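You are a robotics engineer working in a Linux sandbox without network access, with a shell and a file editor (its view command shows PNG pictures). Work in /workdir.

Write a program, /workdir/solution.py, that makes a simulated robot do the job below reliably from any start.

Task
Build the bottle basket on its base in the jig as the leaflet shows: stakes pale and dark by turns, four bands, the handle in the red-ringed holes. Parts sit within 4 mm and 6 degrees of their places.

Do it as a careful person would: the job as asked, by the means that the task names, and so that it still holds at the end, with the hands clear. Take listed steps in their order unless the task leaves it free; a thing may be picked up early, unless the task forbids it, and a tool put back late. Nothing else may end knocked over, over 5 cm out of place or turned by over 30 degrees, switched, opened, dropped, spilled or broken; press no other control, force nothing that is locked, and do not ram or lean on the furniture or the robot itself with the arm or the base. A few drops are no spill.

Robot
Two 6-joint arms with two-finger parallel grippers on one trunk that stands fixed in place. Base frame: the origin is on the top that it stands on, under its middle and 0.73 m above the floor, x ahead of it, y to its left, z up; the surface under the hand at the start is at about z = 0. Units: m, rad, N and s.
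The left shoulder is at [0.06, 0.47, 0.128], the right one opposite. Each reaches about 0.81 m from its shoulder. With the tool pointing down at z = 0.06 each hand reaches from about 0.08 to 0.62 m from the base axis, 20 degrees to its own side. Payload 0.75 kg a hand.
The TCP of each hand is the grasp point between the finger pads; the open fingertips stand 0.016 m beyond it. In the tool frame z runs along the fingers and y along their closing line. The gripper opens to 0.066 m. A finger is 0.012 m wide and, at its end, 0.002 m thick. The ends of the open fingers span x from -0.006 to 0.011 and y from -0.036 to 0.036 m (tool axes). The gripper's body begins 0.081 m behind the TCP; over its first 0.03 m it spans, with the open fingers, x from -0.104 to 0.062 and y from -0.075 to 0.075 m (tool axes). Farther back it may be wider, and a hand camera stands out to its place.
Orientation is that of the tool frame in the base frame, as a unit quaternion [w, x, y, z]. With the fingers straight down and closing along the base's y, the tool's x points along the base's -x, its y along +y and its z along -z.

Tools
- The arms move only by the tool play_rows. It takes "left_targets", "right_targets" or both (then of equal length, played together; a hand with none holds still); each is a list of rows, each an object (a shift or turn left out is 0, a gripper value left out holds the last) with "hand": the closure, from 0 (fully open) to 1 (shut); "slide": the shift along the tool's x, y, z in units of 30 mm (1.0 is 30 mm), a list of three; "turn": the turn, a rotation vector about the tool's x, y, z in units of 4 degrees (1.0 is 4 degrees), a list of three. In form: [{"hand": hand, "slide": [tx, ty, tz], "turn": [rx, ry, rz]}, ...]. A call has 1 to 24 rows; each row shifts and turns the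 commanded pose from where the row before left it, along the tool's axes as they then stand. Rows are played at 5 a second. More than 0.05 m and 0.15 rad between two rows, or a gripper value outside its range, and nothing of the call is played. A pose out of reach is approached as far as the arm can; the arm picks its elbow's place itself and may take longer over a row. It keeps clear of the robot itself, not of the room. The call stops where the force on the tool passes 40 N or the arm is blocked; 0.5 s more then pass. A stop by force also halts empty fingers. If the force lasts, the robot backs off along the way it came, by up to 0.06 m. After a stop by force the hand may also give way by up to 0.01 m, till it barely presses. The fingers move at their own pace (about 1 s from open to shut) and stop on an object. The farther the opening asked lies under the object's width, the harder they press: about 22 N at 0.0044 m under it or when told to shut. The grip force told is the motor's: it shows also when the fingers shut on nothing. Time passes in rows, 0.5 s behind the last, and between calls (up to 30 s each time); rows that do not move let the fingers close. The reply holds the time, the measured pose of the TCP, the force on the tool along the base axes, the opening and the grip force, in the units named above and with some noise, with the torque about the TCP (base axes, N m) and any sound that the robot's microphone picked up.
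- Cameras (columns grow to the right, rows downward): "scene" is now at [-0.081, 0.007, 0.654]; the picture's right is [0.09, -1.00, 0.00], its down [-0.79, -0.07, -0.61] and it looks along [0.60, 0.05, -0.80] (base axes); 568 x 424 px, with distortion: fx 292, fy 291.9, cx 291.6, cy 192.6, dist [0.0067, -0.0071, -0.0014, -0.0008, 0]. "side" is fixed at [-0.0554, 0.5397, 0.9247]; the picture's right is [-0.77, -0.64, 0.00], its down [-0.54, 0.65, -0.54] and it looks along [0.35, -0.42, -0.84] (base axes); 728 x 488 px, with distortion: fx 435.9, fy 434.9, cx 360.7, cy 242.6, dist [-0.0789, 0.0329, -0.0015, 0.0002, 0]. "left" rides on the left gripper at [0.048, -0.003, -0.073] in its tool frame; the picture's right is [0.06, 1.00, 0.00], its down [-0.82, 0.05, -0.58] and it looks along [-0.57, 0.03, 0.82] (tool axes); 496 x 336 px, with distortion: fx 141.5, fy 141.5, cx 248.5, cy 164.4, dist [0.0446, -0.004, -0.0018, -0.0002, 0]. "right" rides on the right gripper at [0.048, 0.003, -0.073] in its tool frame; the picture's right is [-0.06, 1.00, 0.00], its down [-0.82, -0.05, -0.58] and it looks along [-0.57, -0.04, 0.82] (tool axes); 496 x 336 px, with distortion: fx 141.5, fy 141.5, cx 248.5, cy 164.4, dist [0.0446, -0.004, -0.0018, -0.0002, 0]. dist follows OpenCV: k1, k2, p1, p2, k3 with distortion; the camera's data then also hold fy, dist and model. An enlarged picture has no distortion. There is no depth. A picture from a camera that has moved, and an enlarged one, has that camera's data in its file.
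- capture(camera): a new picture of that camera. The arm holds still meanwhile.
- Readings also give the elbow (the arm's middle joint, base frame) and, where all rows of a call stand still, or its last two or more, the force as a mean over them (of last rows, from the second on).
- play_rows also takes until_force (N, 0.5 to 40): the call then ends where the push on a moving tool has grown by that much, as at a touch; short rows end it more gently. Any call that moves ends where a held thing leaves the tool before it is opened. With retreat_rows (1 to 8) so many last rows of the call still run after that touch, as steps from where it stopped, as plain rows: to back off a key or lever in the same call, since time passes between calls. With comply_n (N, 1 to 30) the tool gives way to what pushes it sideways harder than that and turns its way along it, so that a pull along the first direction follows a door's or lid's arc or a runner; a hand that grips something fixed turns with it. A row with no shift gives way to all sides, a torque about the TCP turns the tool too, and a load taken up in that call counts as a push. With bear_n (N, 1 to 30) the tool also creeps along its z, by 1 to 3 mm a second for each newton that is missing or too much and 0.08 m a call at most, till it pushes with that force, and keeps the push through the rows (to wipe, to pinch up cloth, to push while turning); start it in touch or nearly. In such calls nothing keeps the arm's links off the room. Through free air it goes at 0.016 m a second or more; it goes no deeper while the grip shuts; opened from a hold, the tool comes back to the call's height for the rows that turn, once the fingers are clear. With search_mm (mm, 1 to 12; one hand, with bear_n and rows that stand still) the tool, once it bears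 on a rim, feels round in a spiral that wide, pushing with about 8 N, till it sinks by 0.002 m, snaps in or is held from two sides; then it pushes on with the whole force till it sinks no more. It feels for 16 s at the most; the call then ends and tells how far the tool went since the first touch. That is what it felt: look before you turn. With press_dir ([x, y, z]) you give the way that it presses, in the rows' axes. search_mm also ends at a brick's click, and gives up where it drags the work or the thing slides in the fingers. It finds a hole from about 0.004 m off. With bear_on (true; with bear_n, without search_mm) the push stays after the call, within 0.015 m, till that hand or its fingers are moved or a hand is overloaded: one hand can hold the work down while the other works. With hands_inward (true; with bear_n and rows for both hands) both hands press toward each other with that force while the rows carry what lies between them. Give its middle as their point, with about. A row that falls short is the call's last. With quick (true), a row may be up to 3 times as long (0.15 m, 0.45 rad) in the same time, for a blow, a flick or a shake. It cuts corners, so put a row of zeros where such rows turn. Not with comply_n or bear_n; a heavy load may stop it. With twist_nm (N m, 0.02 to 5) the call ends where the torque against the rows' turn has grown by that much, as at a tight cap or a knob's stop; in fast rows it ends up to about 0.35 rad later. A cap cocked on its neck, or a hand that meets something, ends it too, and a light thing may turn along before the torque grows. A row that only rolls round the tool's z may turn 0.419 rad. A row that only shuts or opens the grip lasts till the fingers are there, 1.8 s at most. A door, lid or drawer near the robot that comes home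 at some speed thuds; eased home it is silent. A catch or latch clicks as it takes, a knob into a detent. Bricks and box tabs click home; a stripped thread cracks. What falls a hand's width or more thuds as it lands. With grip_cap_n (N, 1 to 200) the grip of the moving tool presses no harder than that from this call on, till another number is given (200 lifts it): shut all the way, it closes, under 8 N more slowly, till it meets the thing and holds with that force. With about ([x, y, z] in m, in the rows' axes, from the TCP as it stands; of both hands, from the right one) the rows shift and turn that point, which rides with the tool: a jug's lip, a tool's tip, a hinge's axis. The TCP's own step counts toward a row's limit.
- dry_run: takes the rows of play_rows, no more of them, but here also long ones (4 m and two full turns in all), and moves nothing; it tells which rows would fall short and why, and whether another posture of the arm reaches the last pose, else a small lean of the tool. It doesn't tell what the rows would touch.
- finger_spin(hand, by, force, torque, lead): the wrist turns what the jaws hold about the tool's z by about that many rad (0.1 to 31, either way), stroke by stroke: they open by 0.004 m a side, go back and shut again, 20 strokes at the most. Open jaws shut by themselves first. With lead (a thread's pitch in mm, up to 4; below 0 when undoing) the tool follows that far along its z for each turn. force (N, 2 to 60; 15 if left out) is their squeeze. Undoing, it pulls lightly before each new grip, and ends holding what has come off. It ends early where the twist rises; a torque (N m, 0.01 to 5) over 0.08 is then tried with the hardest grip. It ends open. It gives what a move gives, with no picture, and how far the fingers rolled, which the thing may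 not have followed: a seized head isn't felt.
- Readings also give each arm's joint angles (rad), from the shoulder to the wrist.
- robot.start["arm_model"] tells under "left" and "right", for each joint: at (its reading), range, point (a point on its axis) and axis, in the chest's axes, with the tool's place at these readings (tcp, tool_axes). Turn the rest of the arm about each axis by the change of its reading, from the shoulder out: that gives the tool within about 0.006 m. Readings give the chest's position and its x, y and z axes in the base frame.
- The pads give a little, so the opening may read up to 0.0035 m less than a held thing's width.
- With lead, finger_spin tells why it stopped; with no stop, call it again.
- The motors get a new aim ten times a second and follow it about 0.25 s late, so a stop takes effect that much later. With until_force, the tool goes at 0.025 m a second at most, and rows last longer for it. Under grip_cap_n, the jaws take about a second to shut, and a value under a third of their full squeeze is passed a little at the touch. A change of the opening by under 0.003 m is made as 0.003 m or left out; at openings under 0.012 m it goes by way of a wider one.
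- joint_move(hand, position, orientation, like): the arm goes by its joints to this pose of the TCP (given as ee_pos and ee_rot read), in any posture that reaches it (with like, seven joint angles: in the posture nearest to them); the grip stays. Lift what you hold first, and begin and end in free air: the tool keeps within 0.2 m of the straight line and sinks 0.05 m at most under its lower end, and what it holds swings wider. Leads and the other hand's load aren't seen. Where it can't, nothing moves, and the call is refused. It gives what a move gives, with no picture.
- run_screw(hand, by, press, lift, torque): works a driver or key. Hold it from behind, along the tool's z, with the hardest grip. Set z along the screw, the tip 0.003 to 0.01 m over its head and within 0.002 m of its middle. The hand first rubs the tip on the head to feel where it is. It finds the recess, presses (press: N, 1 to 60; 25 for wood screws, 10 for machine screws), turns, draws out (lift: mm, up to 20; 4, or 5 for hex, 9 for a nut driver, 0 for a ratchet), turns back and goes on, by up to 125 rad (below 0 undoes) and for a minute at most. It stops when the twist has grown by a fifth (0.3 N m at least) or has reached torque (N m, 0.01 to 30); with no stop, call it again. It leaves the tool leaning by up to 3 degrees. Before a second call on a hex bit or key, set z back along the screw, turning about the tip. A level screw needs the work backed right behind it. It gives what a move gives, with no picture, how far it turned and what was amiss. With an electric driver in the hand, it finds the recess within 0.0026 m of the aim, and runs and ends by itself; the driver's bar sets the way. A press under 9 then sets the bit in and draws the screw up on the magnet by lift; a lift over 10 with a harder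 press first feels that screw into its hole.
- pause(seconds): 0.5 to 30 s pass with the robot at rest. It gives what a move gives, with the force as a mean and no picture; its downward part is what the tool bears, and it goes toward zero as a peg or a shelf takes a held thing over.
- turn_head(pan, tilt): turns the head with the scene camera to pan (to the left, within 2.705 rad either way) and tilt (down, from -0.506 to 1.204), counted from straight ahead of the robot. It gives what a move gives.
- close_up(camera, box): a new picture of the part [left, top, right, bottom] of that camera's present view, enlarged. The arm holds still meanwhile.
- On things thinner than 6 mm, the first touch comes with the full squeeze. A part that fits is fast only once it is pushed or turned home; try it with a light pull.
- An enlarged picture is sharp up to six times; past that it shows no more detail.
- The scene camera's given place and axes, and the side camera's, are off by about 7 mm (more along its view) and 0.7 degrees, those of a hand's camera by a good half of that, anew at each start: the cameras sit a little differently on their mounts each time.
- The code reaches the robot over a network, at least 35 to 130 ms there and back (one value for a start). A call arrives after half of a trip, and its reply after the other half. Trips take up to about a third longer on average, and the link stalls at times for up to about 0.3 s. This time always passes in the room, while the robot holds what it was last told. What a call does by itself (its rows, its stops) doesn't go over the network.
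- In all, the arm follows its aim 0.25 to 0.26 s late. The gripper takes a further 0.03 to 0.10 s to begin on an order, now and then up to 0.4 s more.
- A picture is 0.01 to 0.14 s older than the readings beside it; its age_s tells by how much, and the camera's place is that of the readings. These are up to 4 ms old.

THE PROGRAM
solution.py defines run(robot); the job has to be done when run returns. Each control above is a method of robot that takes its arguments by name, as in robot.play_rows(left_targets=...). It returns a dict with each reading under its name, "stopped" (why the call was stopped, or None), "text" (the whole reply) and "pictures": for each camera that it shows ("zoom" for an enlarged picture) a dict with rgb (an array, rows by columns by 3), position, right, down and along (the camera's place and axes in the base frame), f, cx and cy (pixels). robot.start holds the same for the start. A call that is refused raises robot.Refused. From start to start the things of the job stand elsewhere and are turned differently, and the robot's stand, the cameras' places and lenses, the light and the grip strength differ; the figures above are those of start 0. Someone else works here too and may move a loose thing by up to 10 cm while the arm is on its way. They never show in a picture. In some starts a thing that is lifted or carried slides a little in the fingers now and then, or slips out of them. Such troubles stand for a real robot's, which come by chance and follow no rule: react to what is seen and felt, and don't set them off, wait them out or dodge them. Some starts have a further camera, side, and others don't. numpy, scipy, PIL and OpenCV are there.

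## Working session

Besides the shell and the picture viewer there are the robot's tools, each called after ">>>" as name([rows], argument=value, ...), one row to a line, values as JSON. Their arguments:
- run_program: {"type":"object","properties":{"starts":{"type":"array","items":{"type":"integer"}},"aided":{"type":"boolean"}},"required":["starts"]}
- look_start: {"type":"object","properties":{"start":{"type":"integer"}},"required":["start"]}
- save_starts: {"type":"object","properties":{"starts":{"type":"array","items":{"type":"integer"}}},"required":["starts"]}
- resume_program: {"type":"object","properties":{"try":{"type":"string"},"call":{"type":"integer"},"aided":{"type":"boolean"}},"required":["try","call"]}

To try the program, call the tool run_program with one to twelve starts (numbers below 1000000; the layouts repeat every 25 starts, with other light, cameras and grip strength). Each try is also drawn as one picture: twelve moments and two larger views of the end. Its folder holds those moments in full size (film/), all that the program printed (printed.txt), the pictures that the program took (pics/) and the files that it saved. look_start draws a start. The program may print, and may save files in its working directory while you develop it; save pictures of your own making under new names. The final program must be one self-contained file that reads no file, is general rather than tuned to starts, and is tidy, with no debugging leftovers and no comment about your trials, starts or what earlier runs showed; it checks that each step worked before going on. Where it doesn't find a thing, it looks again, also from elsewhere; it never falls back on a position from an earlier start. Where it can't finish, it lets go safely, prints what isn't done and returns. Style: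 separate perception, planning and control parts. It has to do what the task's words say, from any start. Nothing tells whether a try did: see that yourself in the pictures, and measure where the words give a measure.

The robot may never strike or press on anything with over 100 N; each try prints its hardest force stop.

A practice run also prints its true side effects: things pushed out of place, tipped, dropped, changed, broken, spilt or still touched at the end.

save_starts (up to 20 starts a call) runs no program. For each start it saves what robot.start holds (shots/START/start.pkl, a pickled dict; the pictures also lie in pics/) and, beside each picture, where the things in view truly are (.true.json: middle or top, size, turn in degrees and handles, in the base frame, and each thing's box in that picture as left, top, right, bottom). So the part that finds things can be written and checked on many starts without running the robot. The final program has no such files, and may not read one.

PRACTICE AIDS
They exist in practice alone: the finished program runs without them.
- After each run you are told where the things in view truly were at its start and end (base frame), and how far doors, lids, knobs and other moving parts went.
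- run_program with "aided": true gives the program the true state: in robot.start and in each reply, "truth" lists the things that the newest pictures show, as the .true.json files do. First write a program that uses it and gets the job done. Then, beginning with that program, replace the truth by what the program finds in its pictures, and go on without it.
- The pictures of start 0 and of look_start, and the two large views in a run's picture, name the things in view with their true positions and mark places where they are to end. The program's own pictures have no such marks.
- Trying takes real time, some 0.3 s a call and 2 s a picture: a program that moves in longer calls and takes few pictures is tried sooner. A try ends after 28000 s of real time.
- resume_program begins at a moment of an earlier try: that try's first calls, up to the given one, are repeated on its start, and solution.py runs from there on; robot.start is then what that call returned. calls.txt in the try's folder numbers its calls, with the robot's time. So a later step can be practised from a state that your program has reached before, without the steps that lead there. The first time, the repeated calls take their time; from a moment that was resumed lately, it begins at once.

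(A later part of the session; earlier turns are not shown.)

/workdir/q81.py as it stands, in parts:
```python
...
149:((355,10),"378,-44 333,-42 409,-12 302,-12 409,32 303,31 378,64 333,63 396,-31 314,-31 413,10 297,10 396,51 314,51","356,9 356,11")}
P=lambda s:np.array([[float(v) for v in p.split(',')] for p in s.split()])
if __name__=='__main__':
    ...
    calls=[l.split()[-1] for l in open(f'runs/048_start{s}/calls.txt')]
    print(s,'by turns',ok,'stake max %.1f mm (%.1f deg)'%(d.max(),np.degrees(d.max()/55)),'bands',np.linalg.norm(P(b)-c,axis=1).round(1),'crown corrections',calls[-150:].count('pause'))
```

View /workdir/v/over_048.png

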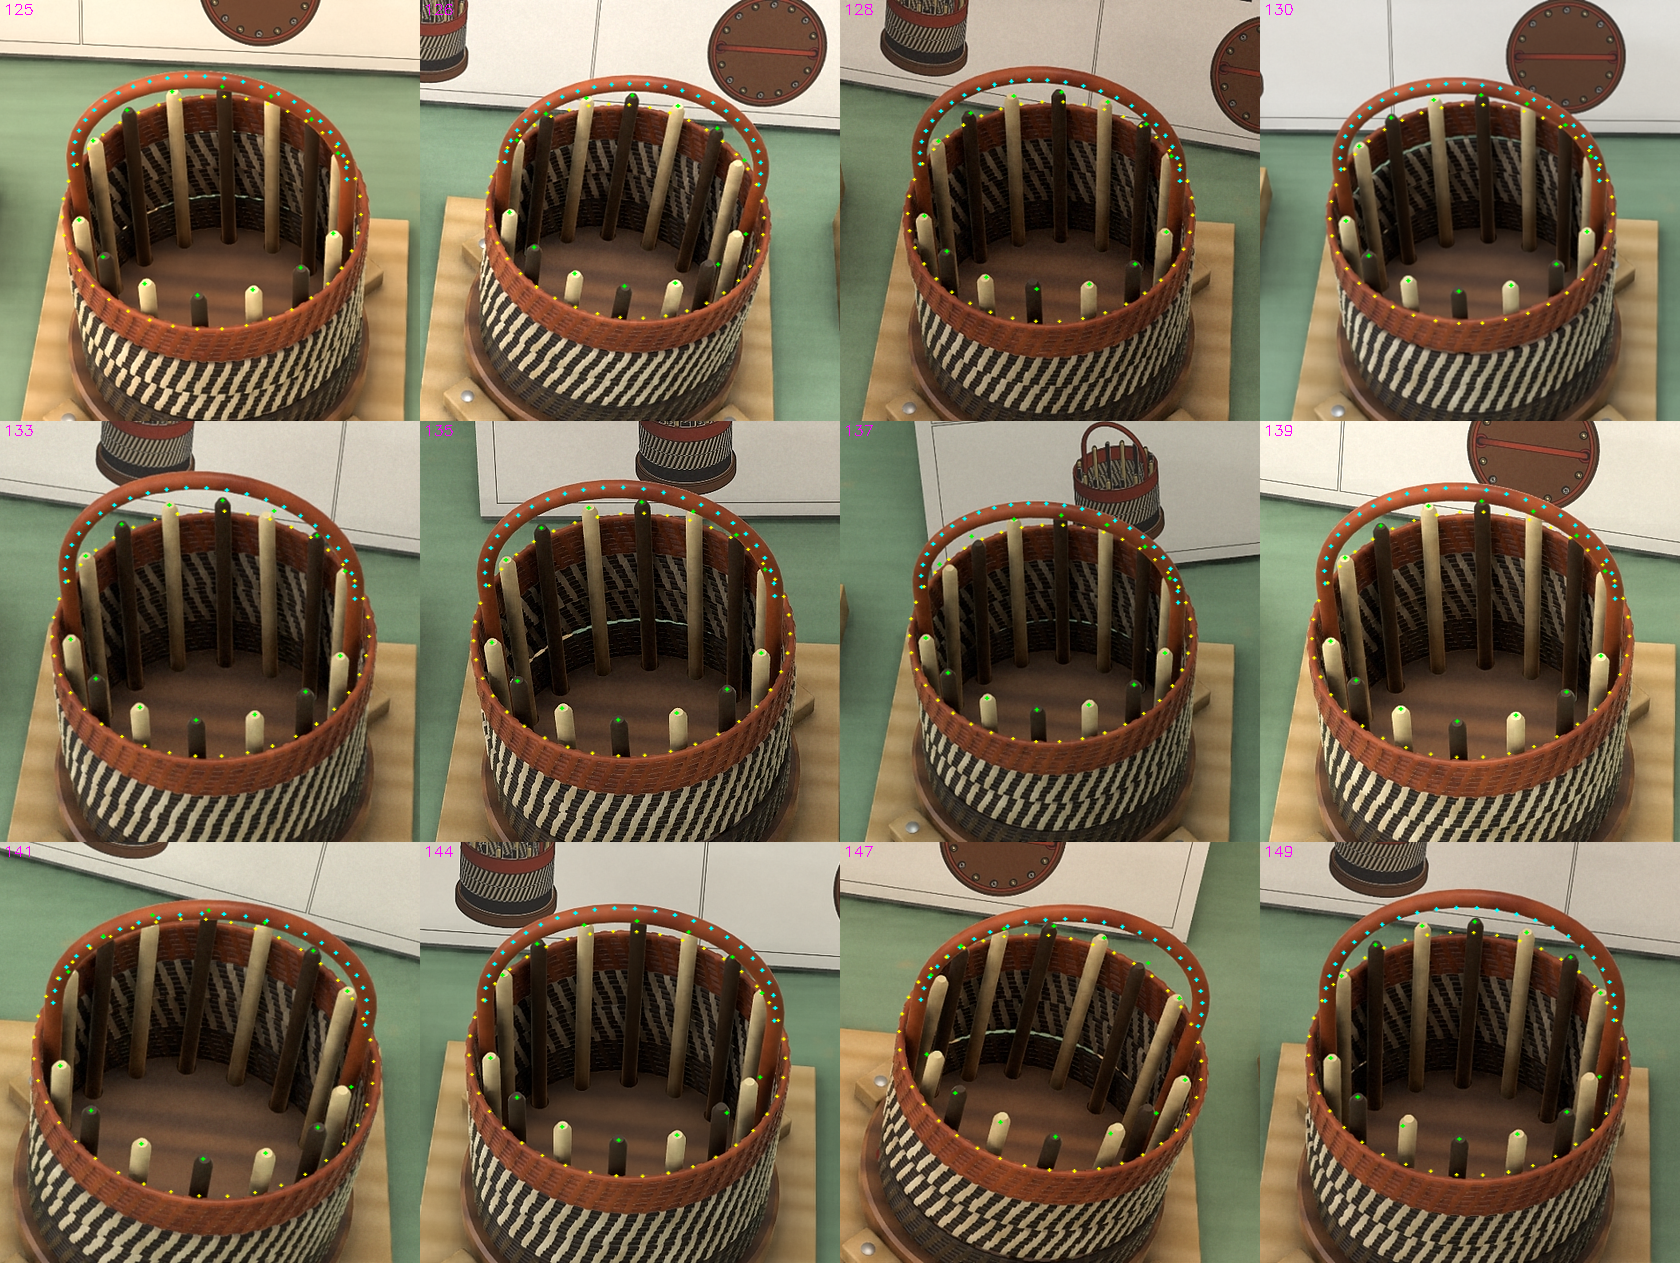

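>>> run_program(starts=[152,154,156,157,159,161,163,165,167,168,170,171])

```text
start 152: the program ran to its end; ended at 1088 s after 933 calls; force stops 0; side effects: none; picture: runs/049_start152/film.png
truly, at the start (base frame, m): pale stake middle [0.4, 0.211, 0.069], turned -90.0 degrees; pale stake middle [0.44, 0.211, 0.069], turned -90.0 degrees; pale stake middle [0.4, 0.177, 0.069], turned -90.0 degrees; pale stake middle [0.44, 0.177, 0.069], turned -90.0 degrees; pale stake middle [0.4, 0.143, 0.069], turned -90.0 degrees; pale stake middle [0.441, 0.142, 0.069], turned -90.0 degrees; pale stake middle [0.399, 0.108, 0.069], turned -90.0 degrees; pale stake middle [0.44, 0.109, 0.069], turned -90.0 degrees; dark stake middle [0.4, -0.191, 0.069], turned -90.0 degrees; dark stake middle [0.44, -0.191, 0.069], turned -90.0 degrees; dark stake middle [0.4, -0.225, 0.069], turned -90.0 degrees; dark stake middle [0.44, -0.225, 0.069], turned -90.0 degrees; dark stake middle [0.4, -0.259, 0.069], turned -90.0 degrees; dark stake middle [0.44, -0.259, 0.069], turned -90.0 degrees; black woven band middle [0.221, -0.248, 0.012], turned 139.0 degrees; striped woven band middle [0.255, 0.362, 0.012], turned -46.0 degrees
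truly, at the end (base frame, m): pale stake middle [0.377, -0.094, 0.073], turned -111.0 degrees; pale stake middle [0.333, -0.093, 0.073], turned -79.0 degrees; pale stake middle [0.408, -0.062, 0.073], turned -41.0 degrees; pale stake middle [0.302, -0.06, 0.073], turned -121.0 degrees; pale stake middle [0.409, -0.018, 0.073], turned -74.0 degrees; pale stake middle [0.303, -0.019, 0.073], turned -78.0 degrees; pale stake middle [0.377, 0.014, 0.073], turned -100.0 degrees; pale stake middle [0.333, 0.014, 0.073], turned -105.0 degrees; dark stake middle [0.396, -0.081, 0.073], turned -84.0 degrees; dark stake middle [0.314, -0.081, 0.073], turned -81.0 degrees; dark stake middle [0.413, -0.04, 0.073], turned -57.0 degrees; dark stake middle [0.297, -0.04, 0.073], turned -68.0 degrees; dark stake middle [0.396, 0.001, 0.073], turned -53.0 degrees; dark stake middle [0.315, 0.0, 0.073], turned -70.0 degrees; black woven band middle [0.356, -0.041, 0.038], turned 61.0 degrees; striped woven band middle [0.356, -0.04, 0.062], turned 53.0 degrees
The basket is built.

start 154: the program ran to its end; ended at 1034 s after 967 calls; force stops 0; side effects: none; picture: runs/049_start154/film.png
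truly, at the start (base frame, m): pale stake middle [0.4, 0.311, 0.069], turned -90.0 degrees; pale stake middle [0.44, 0.311, 0.069], turned -90.0 degrees; pale stake middle [0.4, 0.277, 0.069], turned -90.0 degrees; pale stake middle [0.44, 0.277, 0.069], turned -90.0 degrees; pale stake middle [0.4, 0.243, 0.069], turned -90.0 degrees; pale stake middle [0.441, 0.242, 0.069], turned -90.0 degrees; pale stake middle [0.399, 0.208, 0.069], turned -90.0 degrees; pale stake middle [0.44, 0.209, 0.069], turned -90.0 degrees; dark stake middle [0.4, -0.091, 0.069], turned -90.0 degrees; dark stake middle [0.44, -0.091, 0.069], turned -90.0 degrees; dark stake middle [0.4, -0.125, 0.069], turned -90.0 degrees; dark stake middle [0.44, -0.125, 0.069], turned -90.0 degrees; dark stake middle [0.4, -0.159, 0.069], turned -90.0 degrees; dark stake middle [0.44, -0.159, 0.069], turned -90.0 degrees; black woven band middle [0.2, -0.137, 0.012], turned 109.0 degrees; striped woven band middle [0.334, 0.48, 0.012], turned -124.0 degrees
truly, at the end (base frame, m): pale stake middle [0.377, 0.007, 0.073], turned -130.0 degrees; pale stake middle [0.408, 0.081, 0.073], turned -132.0 degrees; pale stake middle [0.408, 0.038, 0.073], turned -91.0 degrees; pale stake middle [0.301, 0.038, 0.073], turned -143.0 degrees; pale stake middle [0.332, 0.009, 0.073], turned -69.0 degrees; pale stake middle [0.301, 0.082, 0.073], turned -86.0 degrees; pale stake middle [0.376, 0.114, 0.073], turned -96.0 degrees; pale stake middle [0.332, 0.114, 0.073], turned -107.0 degrees; dark stake middle [0.395, 0.102, 0.073], turned -85.0 degrees; dark stake middle [0.314, 0.019, 0.073], turned -72.0 degrees; dark stake middle [0.314, 0.101, 0.073], turned -69.0 degrees; dark stake middle [0.297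, 0.06, 0.073], turned -67.0 degrees; dark stake middle [0.413, 0.06, 0.073], turned -105.0 degrees; dark stake middle [0.396, 0.019, 0.073], turned -77.0 degrees; black woven band middle [0.354, 0.059, 0.038], turned 51.0 degrees; striped woven band middle [0.356, 0.061, 0.062], turned -109.0 degrees
The basket is built.

start 156: the program ran to its end; ended at 968 s after 841 calls; force stops 0; side effects: none; picture: runs/049_start156/film.png
truly, at the start (base frame, m): pale stake middle [0.4, 0.261, 0.069], turned -90.0 degrees; pale stake middle [0.44, 0.261, 0.069], turned -90.0 degrees; pale stake middle [0.4, 0.227, 0.069], turned -90.0 degrees; pale stake middle [0.44, 0.227, 0.069], turned -90.0 degrees; pale stake middle [0.4, 0.193, 0.069], turned -90.0 degrees; pale stake middle [0.441, 0.192, 0.069], turned -90.0 degrees; pale stake middle [0.399, 0.158, 0.069], turned -90.0 degrees; pale stake middle [0.44, 0.159, 0.069], turned -90.0 degrees; dark stake middle [0.4, -0.141, 0.069], turned -90.0 degrees; dark stake middle [0.44, -0.141, 0.069], turned -90.0 degrees; dark stake middle [0.4, -0.175, 0.069], turned -90.0 degrees; dark stake middle [0.44, -0.175, 0.069], turned -90.0 degrees; dark stake middle [0.4, -0.209, 0.069], turned -90.0 degrees; dark stake middle [0.44, -0.209, 0.069], turned -90.0 degrees; black woven band middle [0.141, -0.142, 0.012], turned 90.0 degrees; striped woven band middle [0.251, 0.396, 0.012], turned -175.0 degrees
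truly, at the end (base frame, m): pale stake middle [0.377, -0.044, 0.073], turned -121.0 degrees; pale stake middle [0.333, -0.043, 0.073], turned -91.0 degrees; pale stake middle [0.407, -0.011, 0.073], turned -40.0 degrees; pale stake middle [0.301, -0.012, 0.073], turned -126.0 degrees; pale stake middle [0.409, 0.032, 0.073], turned -71.0 degrees; pale stake middle [0.301, 0.032, 0.073], turned -77.0 degrees; pale stake middle [0.377, 0.064, 0.073], turned -97.0 degrees; pale stake middle [0.333, 0.064, 0.073], turned -106.0 degrees; dark stake middle [0.396, -0.031, 0.073], turned -82.0 degrees; dark stake middle [0.314, -0.031, 0.073], turned -73.0 degrees; dark stake middle [0.413, 0.01, 0.073], turned -82.0 degrees; dark stake middle [0.297, 0.01, 0.073], turned -69.0 degrees; dark stake middle [0.396, 0.051, 0.073], turned -47.0 degrees; dark stake middle [0.314, 0.051, 0.073], turned -67.0 degrees; black woven band middle [0.354, 0.009, 0.038], turned 19.0 degrees; striped woven band middle [0.356, 0.011, 0.062], turned -84.0 degrees
The basket is built.

start 157: the program ran to its end; ended at 1213 s after 1076 calls; force stops 0; side effects: none; picture: runs/049_start157/film.png
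truly, at the start (base frame, m): pale stake middle [0.4, 0.311, 0.069], turned -90.0 degrees; pale stake middle [0.44, 0.311, 0.069], turned -90.0 degrees; pale stake middle [0.4, 0.277, 0.069], turned -90.0 degrees; pale stake middle [0.44, 0.277, 0.069], turned -90.0 degrees; pale stake middle [0.4, 0.243, 0.069], turned -90.0 degrees; pale stake middle [0.441, 0.242, 0.069], turned -90.0 degrees; pale stake middle [0.399, 0.208, 0.069], turned -90.0 degrees; pale stake middle [0.44, 0.209, 0.069], turned -90.0 degrees; dark stake middle [0.4, -0.091, 0.069], turned -90.0 degrees; dark stake middle [0.44, -0.091, 0.069], turned -90.0 degrees; dark stake middle [0.4, -0.125, 0.069], turned -90.0 degrees; dark stake middle [0.44, -0.125, 0.069], turned -90.0 degrees; dark stake middle [0.4, -0.159, 0.069], turned -90.0 degrees; dark stake middle [0.44, -0.159, 0.069], turned -90.0 degrees; black woven band middle [0.176, -0.105, 0.012], turned -112.0 degrees; striped woven band middle [0.327, 0.553, 0.012], turned 58.0 degrees
truly, at the end (base frame, m): pale stake middle [0.377, 0.008, 0.073], turned -120.0 degrees; pale stake middle [0.408, 0.081, 0.073], turned -128.0 degrees; pale stake middle [0.407, 0.039, 0.073], turned -99.0 degrees; pale stake middle [0.302, 0.038, 0.073], turned -153.0 degrees; pale stake middle [0.334, 0.006, 0.073], turned -72.0 degrees; pale stake middle [0.302, 0.082, 0.073], turned -65.0 degrees; pale stake middle [0.378, 0.113, 0.073], turned -95.0 degrees; pale stake middle [0.334, 0.113, 0.073], turned -104.0 degrees; dark stake middle [0.397, 0.1, 0.073], turned -82.0 degrees; dark stake middle [0.315, 0.019, 0.073], turned -73.0 degrees; dark stake middle [0.315, 0.101, 0.073], turned -63.0 degrees; dark stake middle [0.298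, 0.06, 0.073], turned -69.0 degrees; dark stake middle [0.412, 0.061, 0.073], turned -63.0 degrees; dark stake middle [0.395, 0.02, 0.073], turned -85.0 degrees; black woven band middle [0.354, 0.06, 0.038], turned -176.0 degrees; striped woven band middle [0.354, 0.062, 0.062], turned 59.0 degrees
The basket is built.

start 159: the program ran to its end; ended at 1055 s after 892 calls; force stops 0; side effects: none; picture: runs/049_start159/film.png
truly, at the start (base frame, m): pale stake middle [0.4, 0.311, 0.069], turned -90.0 degrees; pale stake middle [0.44, 0.311, 0.069], turned -90.0 degrees; pale stake middle [0.4, 0.277, 0.069], turned -90.0 degrees; pale stake middle [0.44, 0.277, 0.069], turned -90.0 degrees; pale stake middle [0.4, 0.243, 0.069], turned -90.0 degrees; pale stake middle [0.441, 0.242, 0.069], turned -90.0 degrees; pale stake middle [0.399, 0.208, 0.069], turned -90.0 degrees; pale stake middle [0.44, 0.209, 0.069], turned -90.0 degrees; dark stake middle [0.4, -0.091, 0.069], turned -90.0 degrees; dark stake middle [0.44, -0.091, 0.069], turned -90.0 degrees; dark stake middle [0.4, -0.125, 0.069], turned -90.0 degrees; dark stake middle [0.44, -0.125, 0.069], turned -90.0 degrees; dark stake middle [0.4, -0.159, 0.069], turned -90.0 degrees; dark stake middle [0.44, -0.159, 0.069], turned -90.0 degrees; black woven band middle [0.195, -0.128, 0.012], turned -166.0 degrees; striped woven band middle [0.29, 0.492, 0.012], turned -81.0 degrees
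truly, at the end (base frame, m): pale stake middle [0.377, 0.008, 0.073], turned -128.0 degrees; pale stake middle [0.407, 0.082, 0.073], turned -130.0 degrees; pale stake middle [0.409, 0.038, 0.073], turned -98.0 degrees; pale stake middle [0.3, 0.04, 0.073], turned -145.0 degrees; pale stake middle [0.333, 0.007, 0.073], turned -108.0 degrees; pale stake middle [0.303, 0.082, 0.073], turned -88.0 degrees; pale stake middle [0.378, 0.112, 0.073], turned -93.0 degrees; pale stake middle [0.333, 0.114, 0.073], turned -107.0 degrees; dark stake middle [0.396, 0.101, 0.073], turned -62.0 degrees; dark stake middle [0.314, 0.019, 0.073], turned -74.0 degrees; dark stake middle [0.314, 0.101, 0.073], turned -70.0 degrees; dark stake middle [0.297, 0.06, 0.073], turned -69.0 degrees; dark stake middle [0.411, 0.06, 0.073], turned -48.0 degrees; dark stake middle [0.395, 0.02, 0.073], turned -80.0 degrees; black woven band middle [0.354, 0.059, 0.038], turned 138.0 degrees; striped woven band middle [0.355, 0.06, 0.062], turned -38.0 degrees
The basket is built.

start 161: the program ran to its end; ended at 1102 s after 951 calls; force stops 0; side effects: none; picture: runs/049_start161/film.png
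truly, at the start (base frame, m): pale stake middle [0.4, 0.311, 0.069], turned -90.0 degrees; pale stake middle [0.44, 0.311, 0.069], turned -90.0 degrees; pale stake middle [0.4, 0.277, 0.069], turned -90.0 degrees; pale stake middle [0.44, 0.277, 0.069], turned -90.0 degrees; pale stake middle [0.4, 0.243, 0.069], turned -90.0 degrees; pale stake middle [0.441, 0.242, 0.069], turned -90.0 degrees; pale stake middle [0.399, 0.208, 0.069], turned -90.0 degrees; pale stake middle [0.44, 0.209, 0.069], turned -90.0 degrees; dark stake middle [0.4, -0.091, 0.069], turned -90.0 degrees; dark stake middle [0.44, -0.091, 0.069], turned -90.0 degrees; dark stake middle [0.4, -0.125, 0.069], turned -90.0 degrees; dark stake middle [0.44, -0.125, 0.069], turned -90.0 degrees; dark stake middle [0.4, -0.159, 0.069], turned -90.0 degrees; dark stake middle [0.44, -0.159, 0.069], turned -90.0 degrees; black woven band middle [0.157, -0.08, 0.012], turned 19.0 degrees; striped woven band middle [0.341, 0.499, 0.012], turned -11.0 degrees
truly, at the end (base frame, m): pale stake middle [0.377, 0.008, 0.073], turned -103.0 degrees; pale stake middle [0.408, 0.082, 0.073], turned -129.0 degrees; pale stake middle [0.406, 0.039, 0.073], turned -71.0 degrees; pale stake middle [0.301, 0.038, 0.073], turned -150.0 degrees; pale stake middle [0.333, 0.006, 0.073], turned -85.0 degrees; pale stake middle [0.301, 0.082, 0.073], turned -88.0 degrees; pale stake middle [0.377, 0.114, 0.073], turned -96.0 degrees; pale stake middle [0.332, 0.113, 0.073], turned -109.0 degrees; dark stake middle [0.396, 0.101, 0.073], turned -90.0 degrees; dark stake middle [0.314, 0.019, 0.073], turned -72.0 degrees; dark stake middle [0.314, 0.101, 0.073], turned -68.0 degrees; dark stake middle [0.297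, 0.06, 0.073], turned -67.0 degrees; dark stake middle [0.413, 0.06, 0.073], turned -45.0 degrees; dark stake middle [0.395, 0.02, 0.073], turned -80.0 degrees; black woven band middle [0.355, 0.059, 0.038], turned -49.0 degrees; striped woven band middle [0.354, 0.059, 0.062], turned 40.0 degrees
Trying again, because the striped band was not gripped.
The basket is built.

start 163: the program ran to its end; ended at 1000 s after 862 calls; force stops 0; side effects: none; picture: runs/049_start163/film.png
truly, at the start (base frame, m): pale stake middle [0.4, 0.311, 0.069], turned -90.0 degrees; pale stake middle [0.44, 0.311, 0.069], turned -90.0 degrees; pale stake middle [0.4, 0.277, 0.069], turned -90.0 degrees; pale stake middle [0.44, 0.277, 0.069], turned -90.0 degrees; pale stake middle [0.4, 0.243, 0.069], turned -90.0 degrees; pale stake middle [0.441, 0.242, 0.069], turned -90.0 degrees; pale stake middle [0.399, 0.208, 0.069], turned -90.0 degrees; pale stake middle [0.44, 0.209, 0.069], turned -90.0 degrees; dark stake middle [0.4, -0.091, 0.069], turned -90.0 degrees; dark stake middle [0.44, -0.091, 0.069], turned -90.0 degrees; dark stake middle [0.4, -0.125, 0.069], turned -90.0 degrees; dark stake middle [0.44, -0.125, 0.069], turned -90.0 degrees; dark stake middle [0.4, -0.159, 0.069], turned -90.0 degrees; dark stake middle [0.44, -0.159, 0.069], turned -90.0 degrees; black woven band middle [0.16, -0.016, 0.012], turned -105.0 degrees; striped woven band middle [0.355, 0.505, 0.012], turned -113.0 degrees
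truly, at the end (base frame, m): pale stake middle [0.377, 0.007, 0.073], turned -110.0 degrees; pale stake middle [0.408, 0.082, 0.073], turned -129.0 degrees; pale stake middle [0.408, 0.038, 0.073], turned -70.0 degrees; pale stake middle [0.301, 0.038, 0.073], turned -148.0 degrees; pale stake middle [0.333, 0.007, 0.073], turned -86.0 degrees; pale stake middle [0.301, 0.082, 0.073], turned -88.0 degrees; pale stake middle [0.377, 0.114, 0.073], turned -93.0 degrees; pale stake middle [0.333, 0.114, 0.073], turned -109.0 degrees; dark stake middle [0.396, 0.019, 0.073], turned -84.0 degrees; dark stake middle [0.314, 0.019, 0.073], turned -72.0 degrees; dark stake middle [0.413, 0.06, 0.073], turned -105.0 degrees; dark stake middle [0.297, 0.06, 0.073], turned -70.0 degrees; dark stake middle [0.396, 0.101, 0.073], turned -44.0 degrees; dark stake middle [0.314, 0.101, 0.073], turned -61.0 degrees; black woven band middle [0.356, 0.06, 0.038], turned -154.0 degrees; striped woven band middle [0.354, 0.06, 0.062], turned -123.0 degrees
The basket is built.

start 165: the program ran to its end; ended at 1124 s after 958 calls; force stops 0; side effects: none; picture: runs/049_start165/film.png
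truly, at the start (base frame, m): pale stake middle [0.4, 0.311, 0.069], turned -90.0 degrees; pale stake middle [0.44, 0.311, 0.069], turned -90.0 degrees; pale stake middle [0.4, 0.277, 0.069], turned -90.0 degrees; pale stake middle [0.44, 0.277, 0.069], turned -90.0 degrees; pale stake middle [0.4, 0.243, 0.069], turned -90.0 degrees; pale stake middle [0.441, 0.242, 0.069], turned -90.0 degrees; pale stake middle [0.399, 0.208, 0.069], turned -90.0 degrees; pale stake middle [0.44, 0.209, 0.069], turned -90.0 degrees; dark stake middle [0.4, -0.091, 0.069], turned -90.0 degrees; dark stake middle [0.44, -0.091, 0.069], turned -90.0 degrees; dark stake middle [0.4, -0.125, 0.069], turned -90.0 degrees; dark stake middle [0.44, -0.125, 0.069], turned -90.0 degrees; dark stake middle [0.4, -0.159, 0.069], turned -90.0 degrees; dark stake middle [0.44, -0.159, 0.069], turned -90.0 degrees; black woven band middle [0.158, -0.097, 0.012], turned -60.0 degrees; striped woven band middle [0.288, 0.449, 0.012], turned -13.0 degrees
truly, at the end (base frame, m): pale stake middle [0.377, 0.008, 0.073], turned -125.0 degrees; pale stake middle [0.408, 0.082, 0.073], turned -127.0 degrees; pale stake middle [0.408, 0.038, 0.073], turned -97.0 degrees; pale stake middle [0.378, 0.112, 0.073], turned -119.0 degrees; pale stake middle [0.332, 0.009, 0.073], turned -104.0 degrees; pale stake middle [0.301, 0.083, 0.073], turned -94.0 degrees; pale stake middle [0.301, 0.038, 0.073], turned -131.0 degrees; pale stake middle [0.333, 0.114, 0.073], turned -110.0 degrees; dark stake middle [0.396, 0.101, 0.073], turned -61.0 degrees; dark stake middle [0.314, 0.019, 0.073], turned -73.0 degrees; dark stake middle [0.314, 0.101, 0.073], turned -68.0 degrees; dark stake middle [0.297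, 0.06, 0.073], turned -69.0 degrees; dark stake middle [0.413, 0.06, 0.073], turned -51.0 degrees; dark stake middle [0.396, 0.019, 0.073], turned -78.0 degrees; black woven band middle [0.353, 0.058, 0.038], turned -127.0 degrees; striped woven band middle [0.355, 0.06, 0.062], turned 39.0 degrees
Trying again, because the red band was not gripped.
The basket is built.

start 167: the program ran to its end; ended at 944 s after 867 calls; force stops 0; side effects: none; picture: runs/049_start167/film.png
truly, at the start (base frame, m): pale stake middle [0.4, 0.311, 0.069], turned -90.0 degrees; pale stake middle [0.44, 0.311, 0.069], turned -90.0 degrees; pale stake middle [0.4, 0.277, 0.069], turned -90.0 degrees; pale stake middle [0.44, 0.277, 0.069], turned -90.0 degrees; pale stake middle [0.4, 0.243, 0.069], turned -90.0 degrees; pale stake middle [0.441, 0.242, 0.069], turned -90.0 degrees; pale stake middle [0.399, 0.208, 0.069], turned -90.0 degrees; pale stake middle [0.44, 0.209, 0.069], turned -90.0 degrees; dark stake middle [0.4, -0.091, 0.069], turned -90.0 degrees; dark stake middle [0.44, -0.091, 0.069], turned -90.0 degrees; dark stake middle [0.4, -0.125, 0.069], turned -90.0 degrees; dark stake middle [0.44, -0.125, 0.069], turned -90.0 degrees; dark stake middle [0.4, -0.159, 0.069], turned -90.0 degrees; dark stake middle [0.44, -0.159, 0.069], turned -90.0 degrees; black woven band middle [0.176, -0.115, 0.012], turned -160.0 degrees; striped woven band middle [0.349, 0.423, 0.012], turned -174.0 degrees
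truly, at the end (base frame, m): pale stake middle [0.377, 0.007, 0.073], turned -104.0 degrees; pale stake middle [0.409, 0.083, 0.073], turned -131.0 degrees; pale stake middle [0.409, 0.038, 0.073], turned -71.0 degrees; pale stake middle [0.377, 0.114, 0.073], turned -121.0 degrees; pale stake middle [0.333, 0.006, 0.073], turned -81.0 degrees; pale stake middle [0.301, 0.083, 0.073], turned -95.0 degrees; pale stake middle [0.301, 0.038, 0.073], turned -121.0 degrees; pale stake middle [0.333, 0.114, 0.073], turned -115.0 degrees; dark stake middle [0.396, 0.019, 0.073], turned -82.0 degrees; dark stake middle [0.314, 0.019, 0.073], turned -73.0 degrees; dark stake middle [0.413, 0.06, 0.073], turned -109.0 degrees; dark stake middle [0.297, 0.06, 0.073], turned -70.0 degrees; dark stake middle [0.396, 0.101, 0.073], turned -43.0 degrees; dark stake middle [0.314, 0.101, 0.073], turned -68.0 degrees; black woven band middle [0.355, 0.06, 0.038], turned 138.0 degrees; striped woven band middle [0.355, 0.061, 0.062], turned -170.0 degrees
The basket is built.

start 168: the program ran to its end; ended at 986 s after 881 calls; force stops 0; side effects: none; picture: runs/049_start168/film.png
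truly, at the start (base frame, m): pale stake middle [0.4, 0.261, 0.069], turned -90.0 degrees; pale stake middle [0.44, 0.261, 0.069], turned -90.0 degrees; pale stake middle [0.4, 0.227, 0.069], turned -90.0 degrees; pale stake middle [0.44, 0.227, 0.069], turned -90.0 degrees; pale stake middle [0.4, 0.193, 0.069], turned -90.0 degrees; pale stake middle [0.441, 0.192, 0.069], turned -90.0 degrees; pale stake middle [0.399, 0.158, 0.069], turned -90.0 degrees; pale stake middle [0.44, 0.159, 0.069], turned -90.0 degrees; dark stake middle [0.4, -0.141, 0.069], turned -90.0 degrees; dark stake middle [0.44, -0.141, 0.069], turned -90.0 degrees; dark stake middle [0.4, -0.175, 0.069], turned -90.0 degrees; dark stake middle [0.44, -0.175, 0.069], turned -90.0 degrees; dark stake middle [0.4, -0.209, 0.069], turned -90.0 degrees; dark stake middle [0.44, -0.209, 0.069], turned -90.0 degrees; black woven band middle [0.154, -0.133, 0.012], turned -62.0 degrees; striped woven band middle [0.242, 0.359, 0.012], turned -94.0 degrees
truly, at the end (base frame, m): pale stake middle [0.377, -0.041, 0.073], turned -103.0 degrees; pale stake middle [0.333, -0.043, 0.073], turned -89.0 degrees; pale stake middle [0.407, -0.01, 0.073], turned -89.0 degrees; pale stake middle [0.302, -0.012, 0.073], turned -126.0 degrees; pale stake middle [0.408, 0.033, 0.073], turned -69.0 degrees; pale stake middle [0.302, 0.033, 0.073], turned -76.0 degrees; pale stake middle [0.377, 0.061, 0.073], turned -98.0 degrees; pale stake middle [0.333, 0.062, 0.073], turned -103.0 degrees; dark stake middle [0.395, -0.029, 0.073], turned -80.0 degrees; dark stake middle [0.314, -0.03, 0.073], turned -72.0 degrees; dark stake middle [0.413, 0.011, 0.073], turned -110.0 degrees; dark stake middle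 [0.297, 0.011, 0.073], turned -71.0 degrees; dark stake middle [0.395, 0.05, 0.073], turned -112.0 degrees; dark stake middle [0.314, 0.052, 0.073], turned -67.0 degrees; black woven band middle [0.355, 0.009, 0.038], turned -135.0 degrees; striped woven band middle [0.355, 0.009, 0.062], turned -3.0 degrees
Trying again, because the striped band is not seen clearly in the fingers.
The basket is built.

start 170: the program ran to its end; ended at 1197 s after 1055 calls; force stops 0; side effects: none; picture: runs/049_start170/film.png
truly, at the start (base frame, m): pale stake middle [0.4, 0.211, 0.069], turned -90.0 degrees; pale stake middle [0.44, 0.211, 0.069], turned -90.0 degrees; pale stake middle [0.4, 0.177, 0.069], turned -90.0 degrees; pale stake middle [0.44, 0.177, 0.069], turned -90.0 degrees; pale stake middle [0.4, 0.143, 0.069], turned -90.0 degrees; pale stake middle [0.441, 0.142, 0.069], turned -90.0 degrees; pale stake middle [0.399, 0.108, 0.069], turned -90.0 degrees; pale stake middle [0.44, 0.109, 0.069], turned -90.0 degrees; dark stake middle [0.4, -0.191, 0.069], turned -90.0 degrees; dark stake middle [0.44, -0.191, 0.069], turned -90.0 degrees; dark stake middle [0.4, -0.225, 0.069], turned -90.0 degrees; dark stake middle [0.44, -0.225, 0.069], turned -90.0 degrees; dark stake middle [0.4, -0.259, 0.069], turned -90.0 degrees; dark stake middle [0.44, -0.259, 0.069], turned -90.0 degrees; black woven band middle [0.144, -0.124, 0.012], turned -63.0 degrees; striped woven band middle [0.409, 0.376, 0.012], turned 73.0 degrees
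truly, at the end (base frame, m): pale stake middle [0.377, -0.094, 0.073], turned -122.0 degrees; pale stake middle [0.333, -0.093, 0.073], turned -88.0 degrees; pale stake middle [0.409, -0.062, 0.073], turned -33.0 degrees; pale stake middle [0.301, -0.062, 0.073], turned -126.0 degrees; pale stake middle [0.409, -0.018, 0.073], turned -70.0 degrees; pale stake middle [0.301, -0.018, 0.073], turned -74.0 degrees; pale stake middle [0.374, 0.012, 0.073], turned -98.0 degrees; pale stake middle [0.333, 0.014, 0.073], turned -107.0 degrees; dark stake middle [0.396, -0.081, 0.073], turned -88.0 degrees; dark stake middle [0.314, -0.081, 0.073], turned -80.0 degrees; dark stake middle [0.413, -0.04, 0.073], turned -76.0 degrees; dark stake middle [0.297, -0.04, 0.073], turned -75.0 degrees; dark stake middle [0.396, 0.001, 0.073], turned -24.0 degrees; dark stake middle [0.314, 0.001, 0.073], turned -74.0 degrees; black woven band middle [0.355, -0.04, 0.038], turned -137.0 degrees; striped woven band middle [0.355, -0.04, 0.062], turned 82.0 degrees
Trying again, because the red band was not gripped.
The basket is built.

start 171: the program ran to its end; ended at 998 s after 889 calls; force stops 0; side effects: none; picture: runs/049_start171/film.png
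truly, at the start (base frame, m): pale stake middle [0.35, 0.311, 0.069], turned -90.0 degrees; pale stake middle [0.39, 0.311, 0.069], turned -90.0 degrees; pale stake middle [0.35, 0.277, 0.069], turned -90.0 degrees; pale stake middle [0.39, 0.277, 0.069], turned -90.0 degrees; pale stake middle [0.35, 0.243, 0.069], turned -90.0 degrees; pale stake middle [0.391, 0.242, 0.069], turned -90.0 degrees; pale stake middle [0.349, 0.208, 0.069], turned -90.0 degrees; pale stake middle [0.39, 0.209, 0.069], turned -90.0 degrees; dark stake middle [0.35, -0.091, 0.069], turned -90.0 degrees; dark stake middle [0.39, -0.091, 0.069], turned -90.0 degrees; dark stake middle [0.35, -0.125, 0.069], turned -90.0 degrees; dark stake middle [0.39, -0.125, 0.069], turned -90.0 degrees; dark stake middle [0.35, -0.159, 0.069], turned -90.0 degrees; dark stake middle [0.39, -0.159, 0.069], turned -90.0 degrees; black woven band middle [0.188, -0.121, 0.012], turned 89.0 degrees; striped woven band middle [0.294, 0.449, 0.012], turned -16.0 degrees
truly, at the end (base frame, m): pale stake middle [0.327, 0.007, 0.073], turned -121.0 degrees; pale stake middle [0.283, 0.007, 0.073], turned -104.0 degrees; pale stake middle [0.359, 0.039, 0.073], turned -96.0 degrees; pale stake middle [0.252, 0.038, 0.073], turned -142.0 degrees; pale stake middle [0.358, 0.083, 0.073], turned -97.0 degrees; pale stake middle [0.251, 0.083, 0.073], turned -77.0 degrees; pale stake middle [0.327, 0.114, 0.073], turned -98.0 degrees; pale stake middle [0.282, 0.114, 0.073], turned -103.0 degrees; dark stake middle [0.247, 0.061, 0.073], turned -66.0 degrees; dark stake middle [0.264, 0.019, 0.073], turned -68.0 degrees; dark stake middle [0.363, 0.061, 0.073], turned -102.0 degrees; dark stake middle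 [0.346, 0.02, 0.073], turned -76.0 degrees; dark stake middle [0.346, 0.102, 0.073], turned -40.0 degrees; dark stake middle [0.264, 0.101, 0.073], turned -62.0 degrees; black woven band middle [0.304, 0.06, 0.038], turned 22.0 degrees; striped woven band middle [0.305, 0.06, 0.062], turned 50.0 degrees
The basket is built.
```

```bash
cd /workdir && python3 - <<'E'
s=open('q81.py').read()
a=s.index('R={'); b=s.index('P=lambda')
new='''R={
152:((355,-40),"377,-94 333,-93 408,-62 302,-60 409,-18 303,-19 377,14 333,14 396,-81 314,-81 413,-40 297,-40 396,1 315,0","356,-41 356,-40"),
154:((355,60),"377,7 408,81 408,38 301,38 332,9 301,82 376,114 332,114 395,102 314,19 314,101 297,60 413,60 396,19","354,59 356,61"),
156:((355,10),"377,-44 333,-43 407,-11 301,-12 409,32 301,32 377,64 333,64 396,-31 314,-31 413,10 297,10 396,51 314,51","354,9 356,11"),
157:((355,60),"377,8 408,81 407,39 302,38 334,6 302,82 378,113 334,113 397,100 315,19 315,101 298,60 412,61 395,20","354,60 354,62"),
159:((355,60),"377,8 407,82 409,38 300,40 333,7 303,82 378,112 333,114 396,101 314,19 314,101 297,60 411,60 395,20","354,59 355,60"),
161:((355,60),"377,8 408,82 406,39 301,38 333,6 301,82 377,114 332,113 396,101 314,19 314,101 297,60 413,60 395,20","355,59 354,59"),
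163:((355,60),"377,7 408,82 408,38 301,38 333,7 301,82 377,114 333,114 396,19 314,19 413,60 297,60 396,101 314,101","356,60 354,60"),
165:((355,60),"377,8 408,82 408,38 378,112 332,9 301,83 301,38 333,114 396,101 314,19 314,101 297,60 413,60 396,19","353,58 355,60"),
167:((355,60),"377,7 409,83 409,38 377,114 333,6 301,83 301,38 333,114 396,19 314,19 413,60 297,60 396,101 314,101","355,60 355,61"),
168:((355,10),"377,-41 333,-43 407,-10 302,-12 408,33 302,33 377,61 333,62 395,-29 314,-30 413,11 297,11 395,50 314,52","355,9 355,9"),
170:((355,-40),"377,-94 333,-93 409,-62 301,-62 409,-18 301,-18 374,12 333,14 396,-81 314,-81 413,-40 297,-40 396,1 314,1","355,-40 355,-40"),
171:((305,60),"327,7 283,7 359,39 252,38 358,83 251,83 327,114 282,114 247,61 264,19 363,61 346,20 346,102 264,101","304,60 305,60")}
'''
s=s[:a]+new+s[b:]
s=s.replace("048","049").replace(",'crown corrections',calls[-150:].count('pause')","")
open('q83.py','w').write(s)
open('q84.py','w').write(open('q82.py').read().replace('q81','q83').replace('048','049'))
E
python3 q83.py; python3 q84.py; sed -n '/^class BandWork/,/def measure_held/p' solution.py
```

```text
152 by turns True stake max 2.3 mm (2.4 deg) bands [1.4 1. ]
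154 by turns True stake max 2.7 mm (2.8 deg) bands [1.4 1.4]
156 by turns True stake max 2.0 mm (2.1 deg) bands [1.4 1.4]
157 by turns True stake max 2.0 mm (2.1 deg) bands [1.  2.2]
159 by turns True stake max 2.6 mm (2.7 deg) bands [1.4 0. ]
161 by turns True stake max 2.8 mm (3.0 deg) bands [1.  1.4]
163 by turns True stake max 0.6 mm (0.6 deg) bands [1. 1.]
165 by turns True stake max 2.7 mm (2.8 deg) bands [2.8 0. ]
167 by turns True stake max 0.9 mm (0.9 deg) bands [0. 1.]
168 by turns True stake max 2.7 mm (2.8 deg) bands [1. 1.]
170 by turns True stake max 3.6 mm (3.7 deg) bands [0. 0.]
171 by turns True stake max 1.3 mm (1.3 deg) bands [1. 0.]
152 crown off [0.3 0.2 -0.1] = 0.4 mm, 0.1 deg | top band off 1.7 mm score 0.63
154 crown off [0.4 1.2 -0.0] = 1.3 mm, 0.4 deg | top band off 0.5 mm score 0.61
156 crown off [0.4 0.6 -0.0] = 0.7 mm, 0.2 deg | top band off 1.5 mm score 0.59
157 crown off [0.1 -0.1 -0.0] = 0.2 mm, 0.0 deg | top band off 3.7 mm score 0.66
159 crown off [0.2 3.7 -0.2] = 3.7 mm, 1.1 deg | top band off 1.9 mm score 0.63
161 crown off [0.4 1.4 -0.1] = 1.5 mm, 0.4 deg | top band off 1.6 mm score 0.61
163 crown off [0.5 3.8 -0.1] = 3.8 mm, 1.1 deg | top band off 2.2 mm score 0.63
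165 crown off [0.2 0.1 -0.1] = 0.3 mm, 0.1 deg | top band off 2.4 mm score 0.60
167 crown off [0.4 -3.4 -0.1] = 3.5 mm, 1.0 deg | top band off 1.3 mm score 0.63
168 crown off [-0.1 1.8 -0.2] = 1.8 mm, 0.5 deg | top band off 1.4 mm score 0.65
170 crown off [0.2 3.6 0.0] = 3.6 mm, 1.1 deg | top band off 0.8 mm score 0.62
171 crown off [-0.4 0.8 0.0] = 0.9 mm, 0.3 deg | top band off 1.1 mm score 0.63
class BandWork:
    """Lays the bands round the stakes."""

    OUTLINE = np.vstack([band_wall(24, 0.0), band_wall(24, BAND_HEIGHT)])
    SEEN = 0.4                  # the least score of a band that is believed

    def __init__(self, shop, stakes):
        self.shop, self.scene, self.stakes = shop, shop.scene, stakes

    def set_next(self):
        colour = BAND_ORDER[self.scene.layers]
        self.stakes.straighten()
        arm, plan = self.choose(self.find(colour), colour)
        self.take(arm, plan, colour)
        self.slip_over(arm, plan)
        arm.move(arm.placing(plan.place), 0.006)
        arm.grip(0.009)
        arm.rise(STAKE_TOP + 0.01 - plan.place[2, 3], 0.012)
        self.centre_top_band()
        self.scene.layers += 1

    def find(self, colour):
        """The middle of a band of this colour on the table. Notes where the others lie."""
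        scene = self.scene
        self.shop.clear_view()
        for view in self.shop.head_views():
            scene.loose_bands = []
            for middle, score in band_candidates(view, scene.base.centre - (0.1, 0, 0)):
                if score < 0.6 or np.linalg.norm(middle - scene.base.centre) < JIG_RADIUS:
                    continue
                near = self.shop.head.look(circle(middle, 0.095))
                frame, score = fit_band([near], pose(middle), TOP, (0.004, 0.004, 0.0005, 0.003, 0.003, 0.001))
                if score > self.SEEN:
                    scene.loose_bands.append((band_colour(near, frame), level(frame[:3, 3])))
            for k in np.argsort([-middle[1] for _, middle in scene.loose_bands]):
                if scene.loose_bands[k][0] == colour:
                    return scene.loose_bands.pop(k)[1]
        raise Trouble(f"no {colour} band was found")

    def choose(self, middle, colour):
        """An arm and its plan. If neither reaches both band and basket, one moves the band for the other."""
        arms = self.shop.arms_near(middle)
        for arm in arms:
            plan = plan_band(arm.reach, self.scene, middle)
            if plan is not None:
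                return arm, plan
        plans = plan_relay(*(arm.reach for arm in arms), self.scene, middle)
        if plans is None:
            raise Trouble("a band is out of reach")
        self.take(arms[0], plans[0], colour)
        self.shop.put_down(arms[0], plans[0].place)
        return arms[1], plans[1]

    def take(self, arm, plan, colour):
        """Lifts a band by its wall."""
        frame = plan.pick
        self.shop.travel(arm, shifted(frame @ plan.hold, 0.09 * UP))
        arm.grip(0.03)
        view = arm.look(apply(frame, circle(TOP, 0.09)))
        seen, score = fit_band([view], frame, TOP, (0.008, 0.008, 0.002, 0.01, 0.01, 0.001),
                               apply(arm.pose, arm.shape))
        if score < self.SEEN:
            raise Trouble(f"the {colour} band is no longer where it lay")
        frame = shifted(frame, level(seen[:3, 3] - frame[:3, 3]))
        if not arm.pinch(Load(f"{colour} band", self.OUTLINE, BAND_WALL, frame), plan.hold):
            raise Trouble(f"the {colour} band was not gripped")
        arm.rise(0.03, 0.01)
        arm.rise(STAKE_TOP, 0.03)

    def measure_held(self, plan, arm):
```

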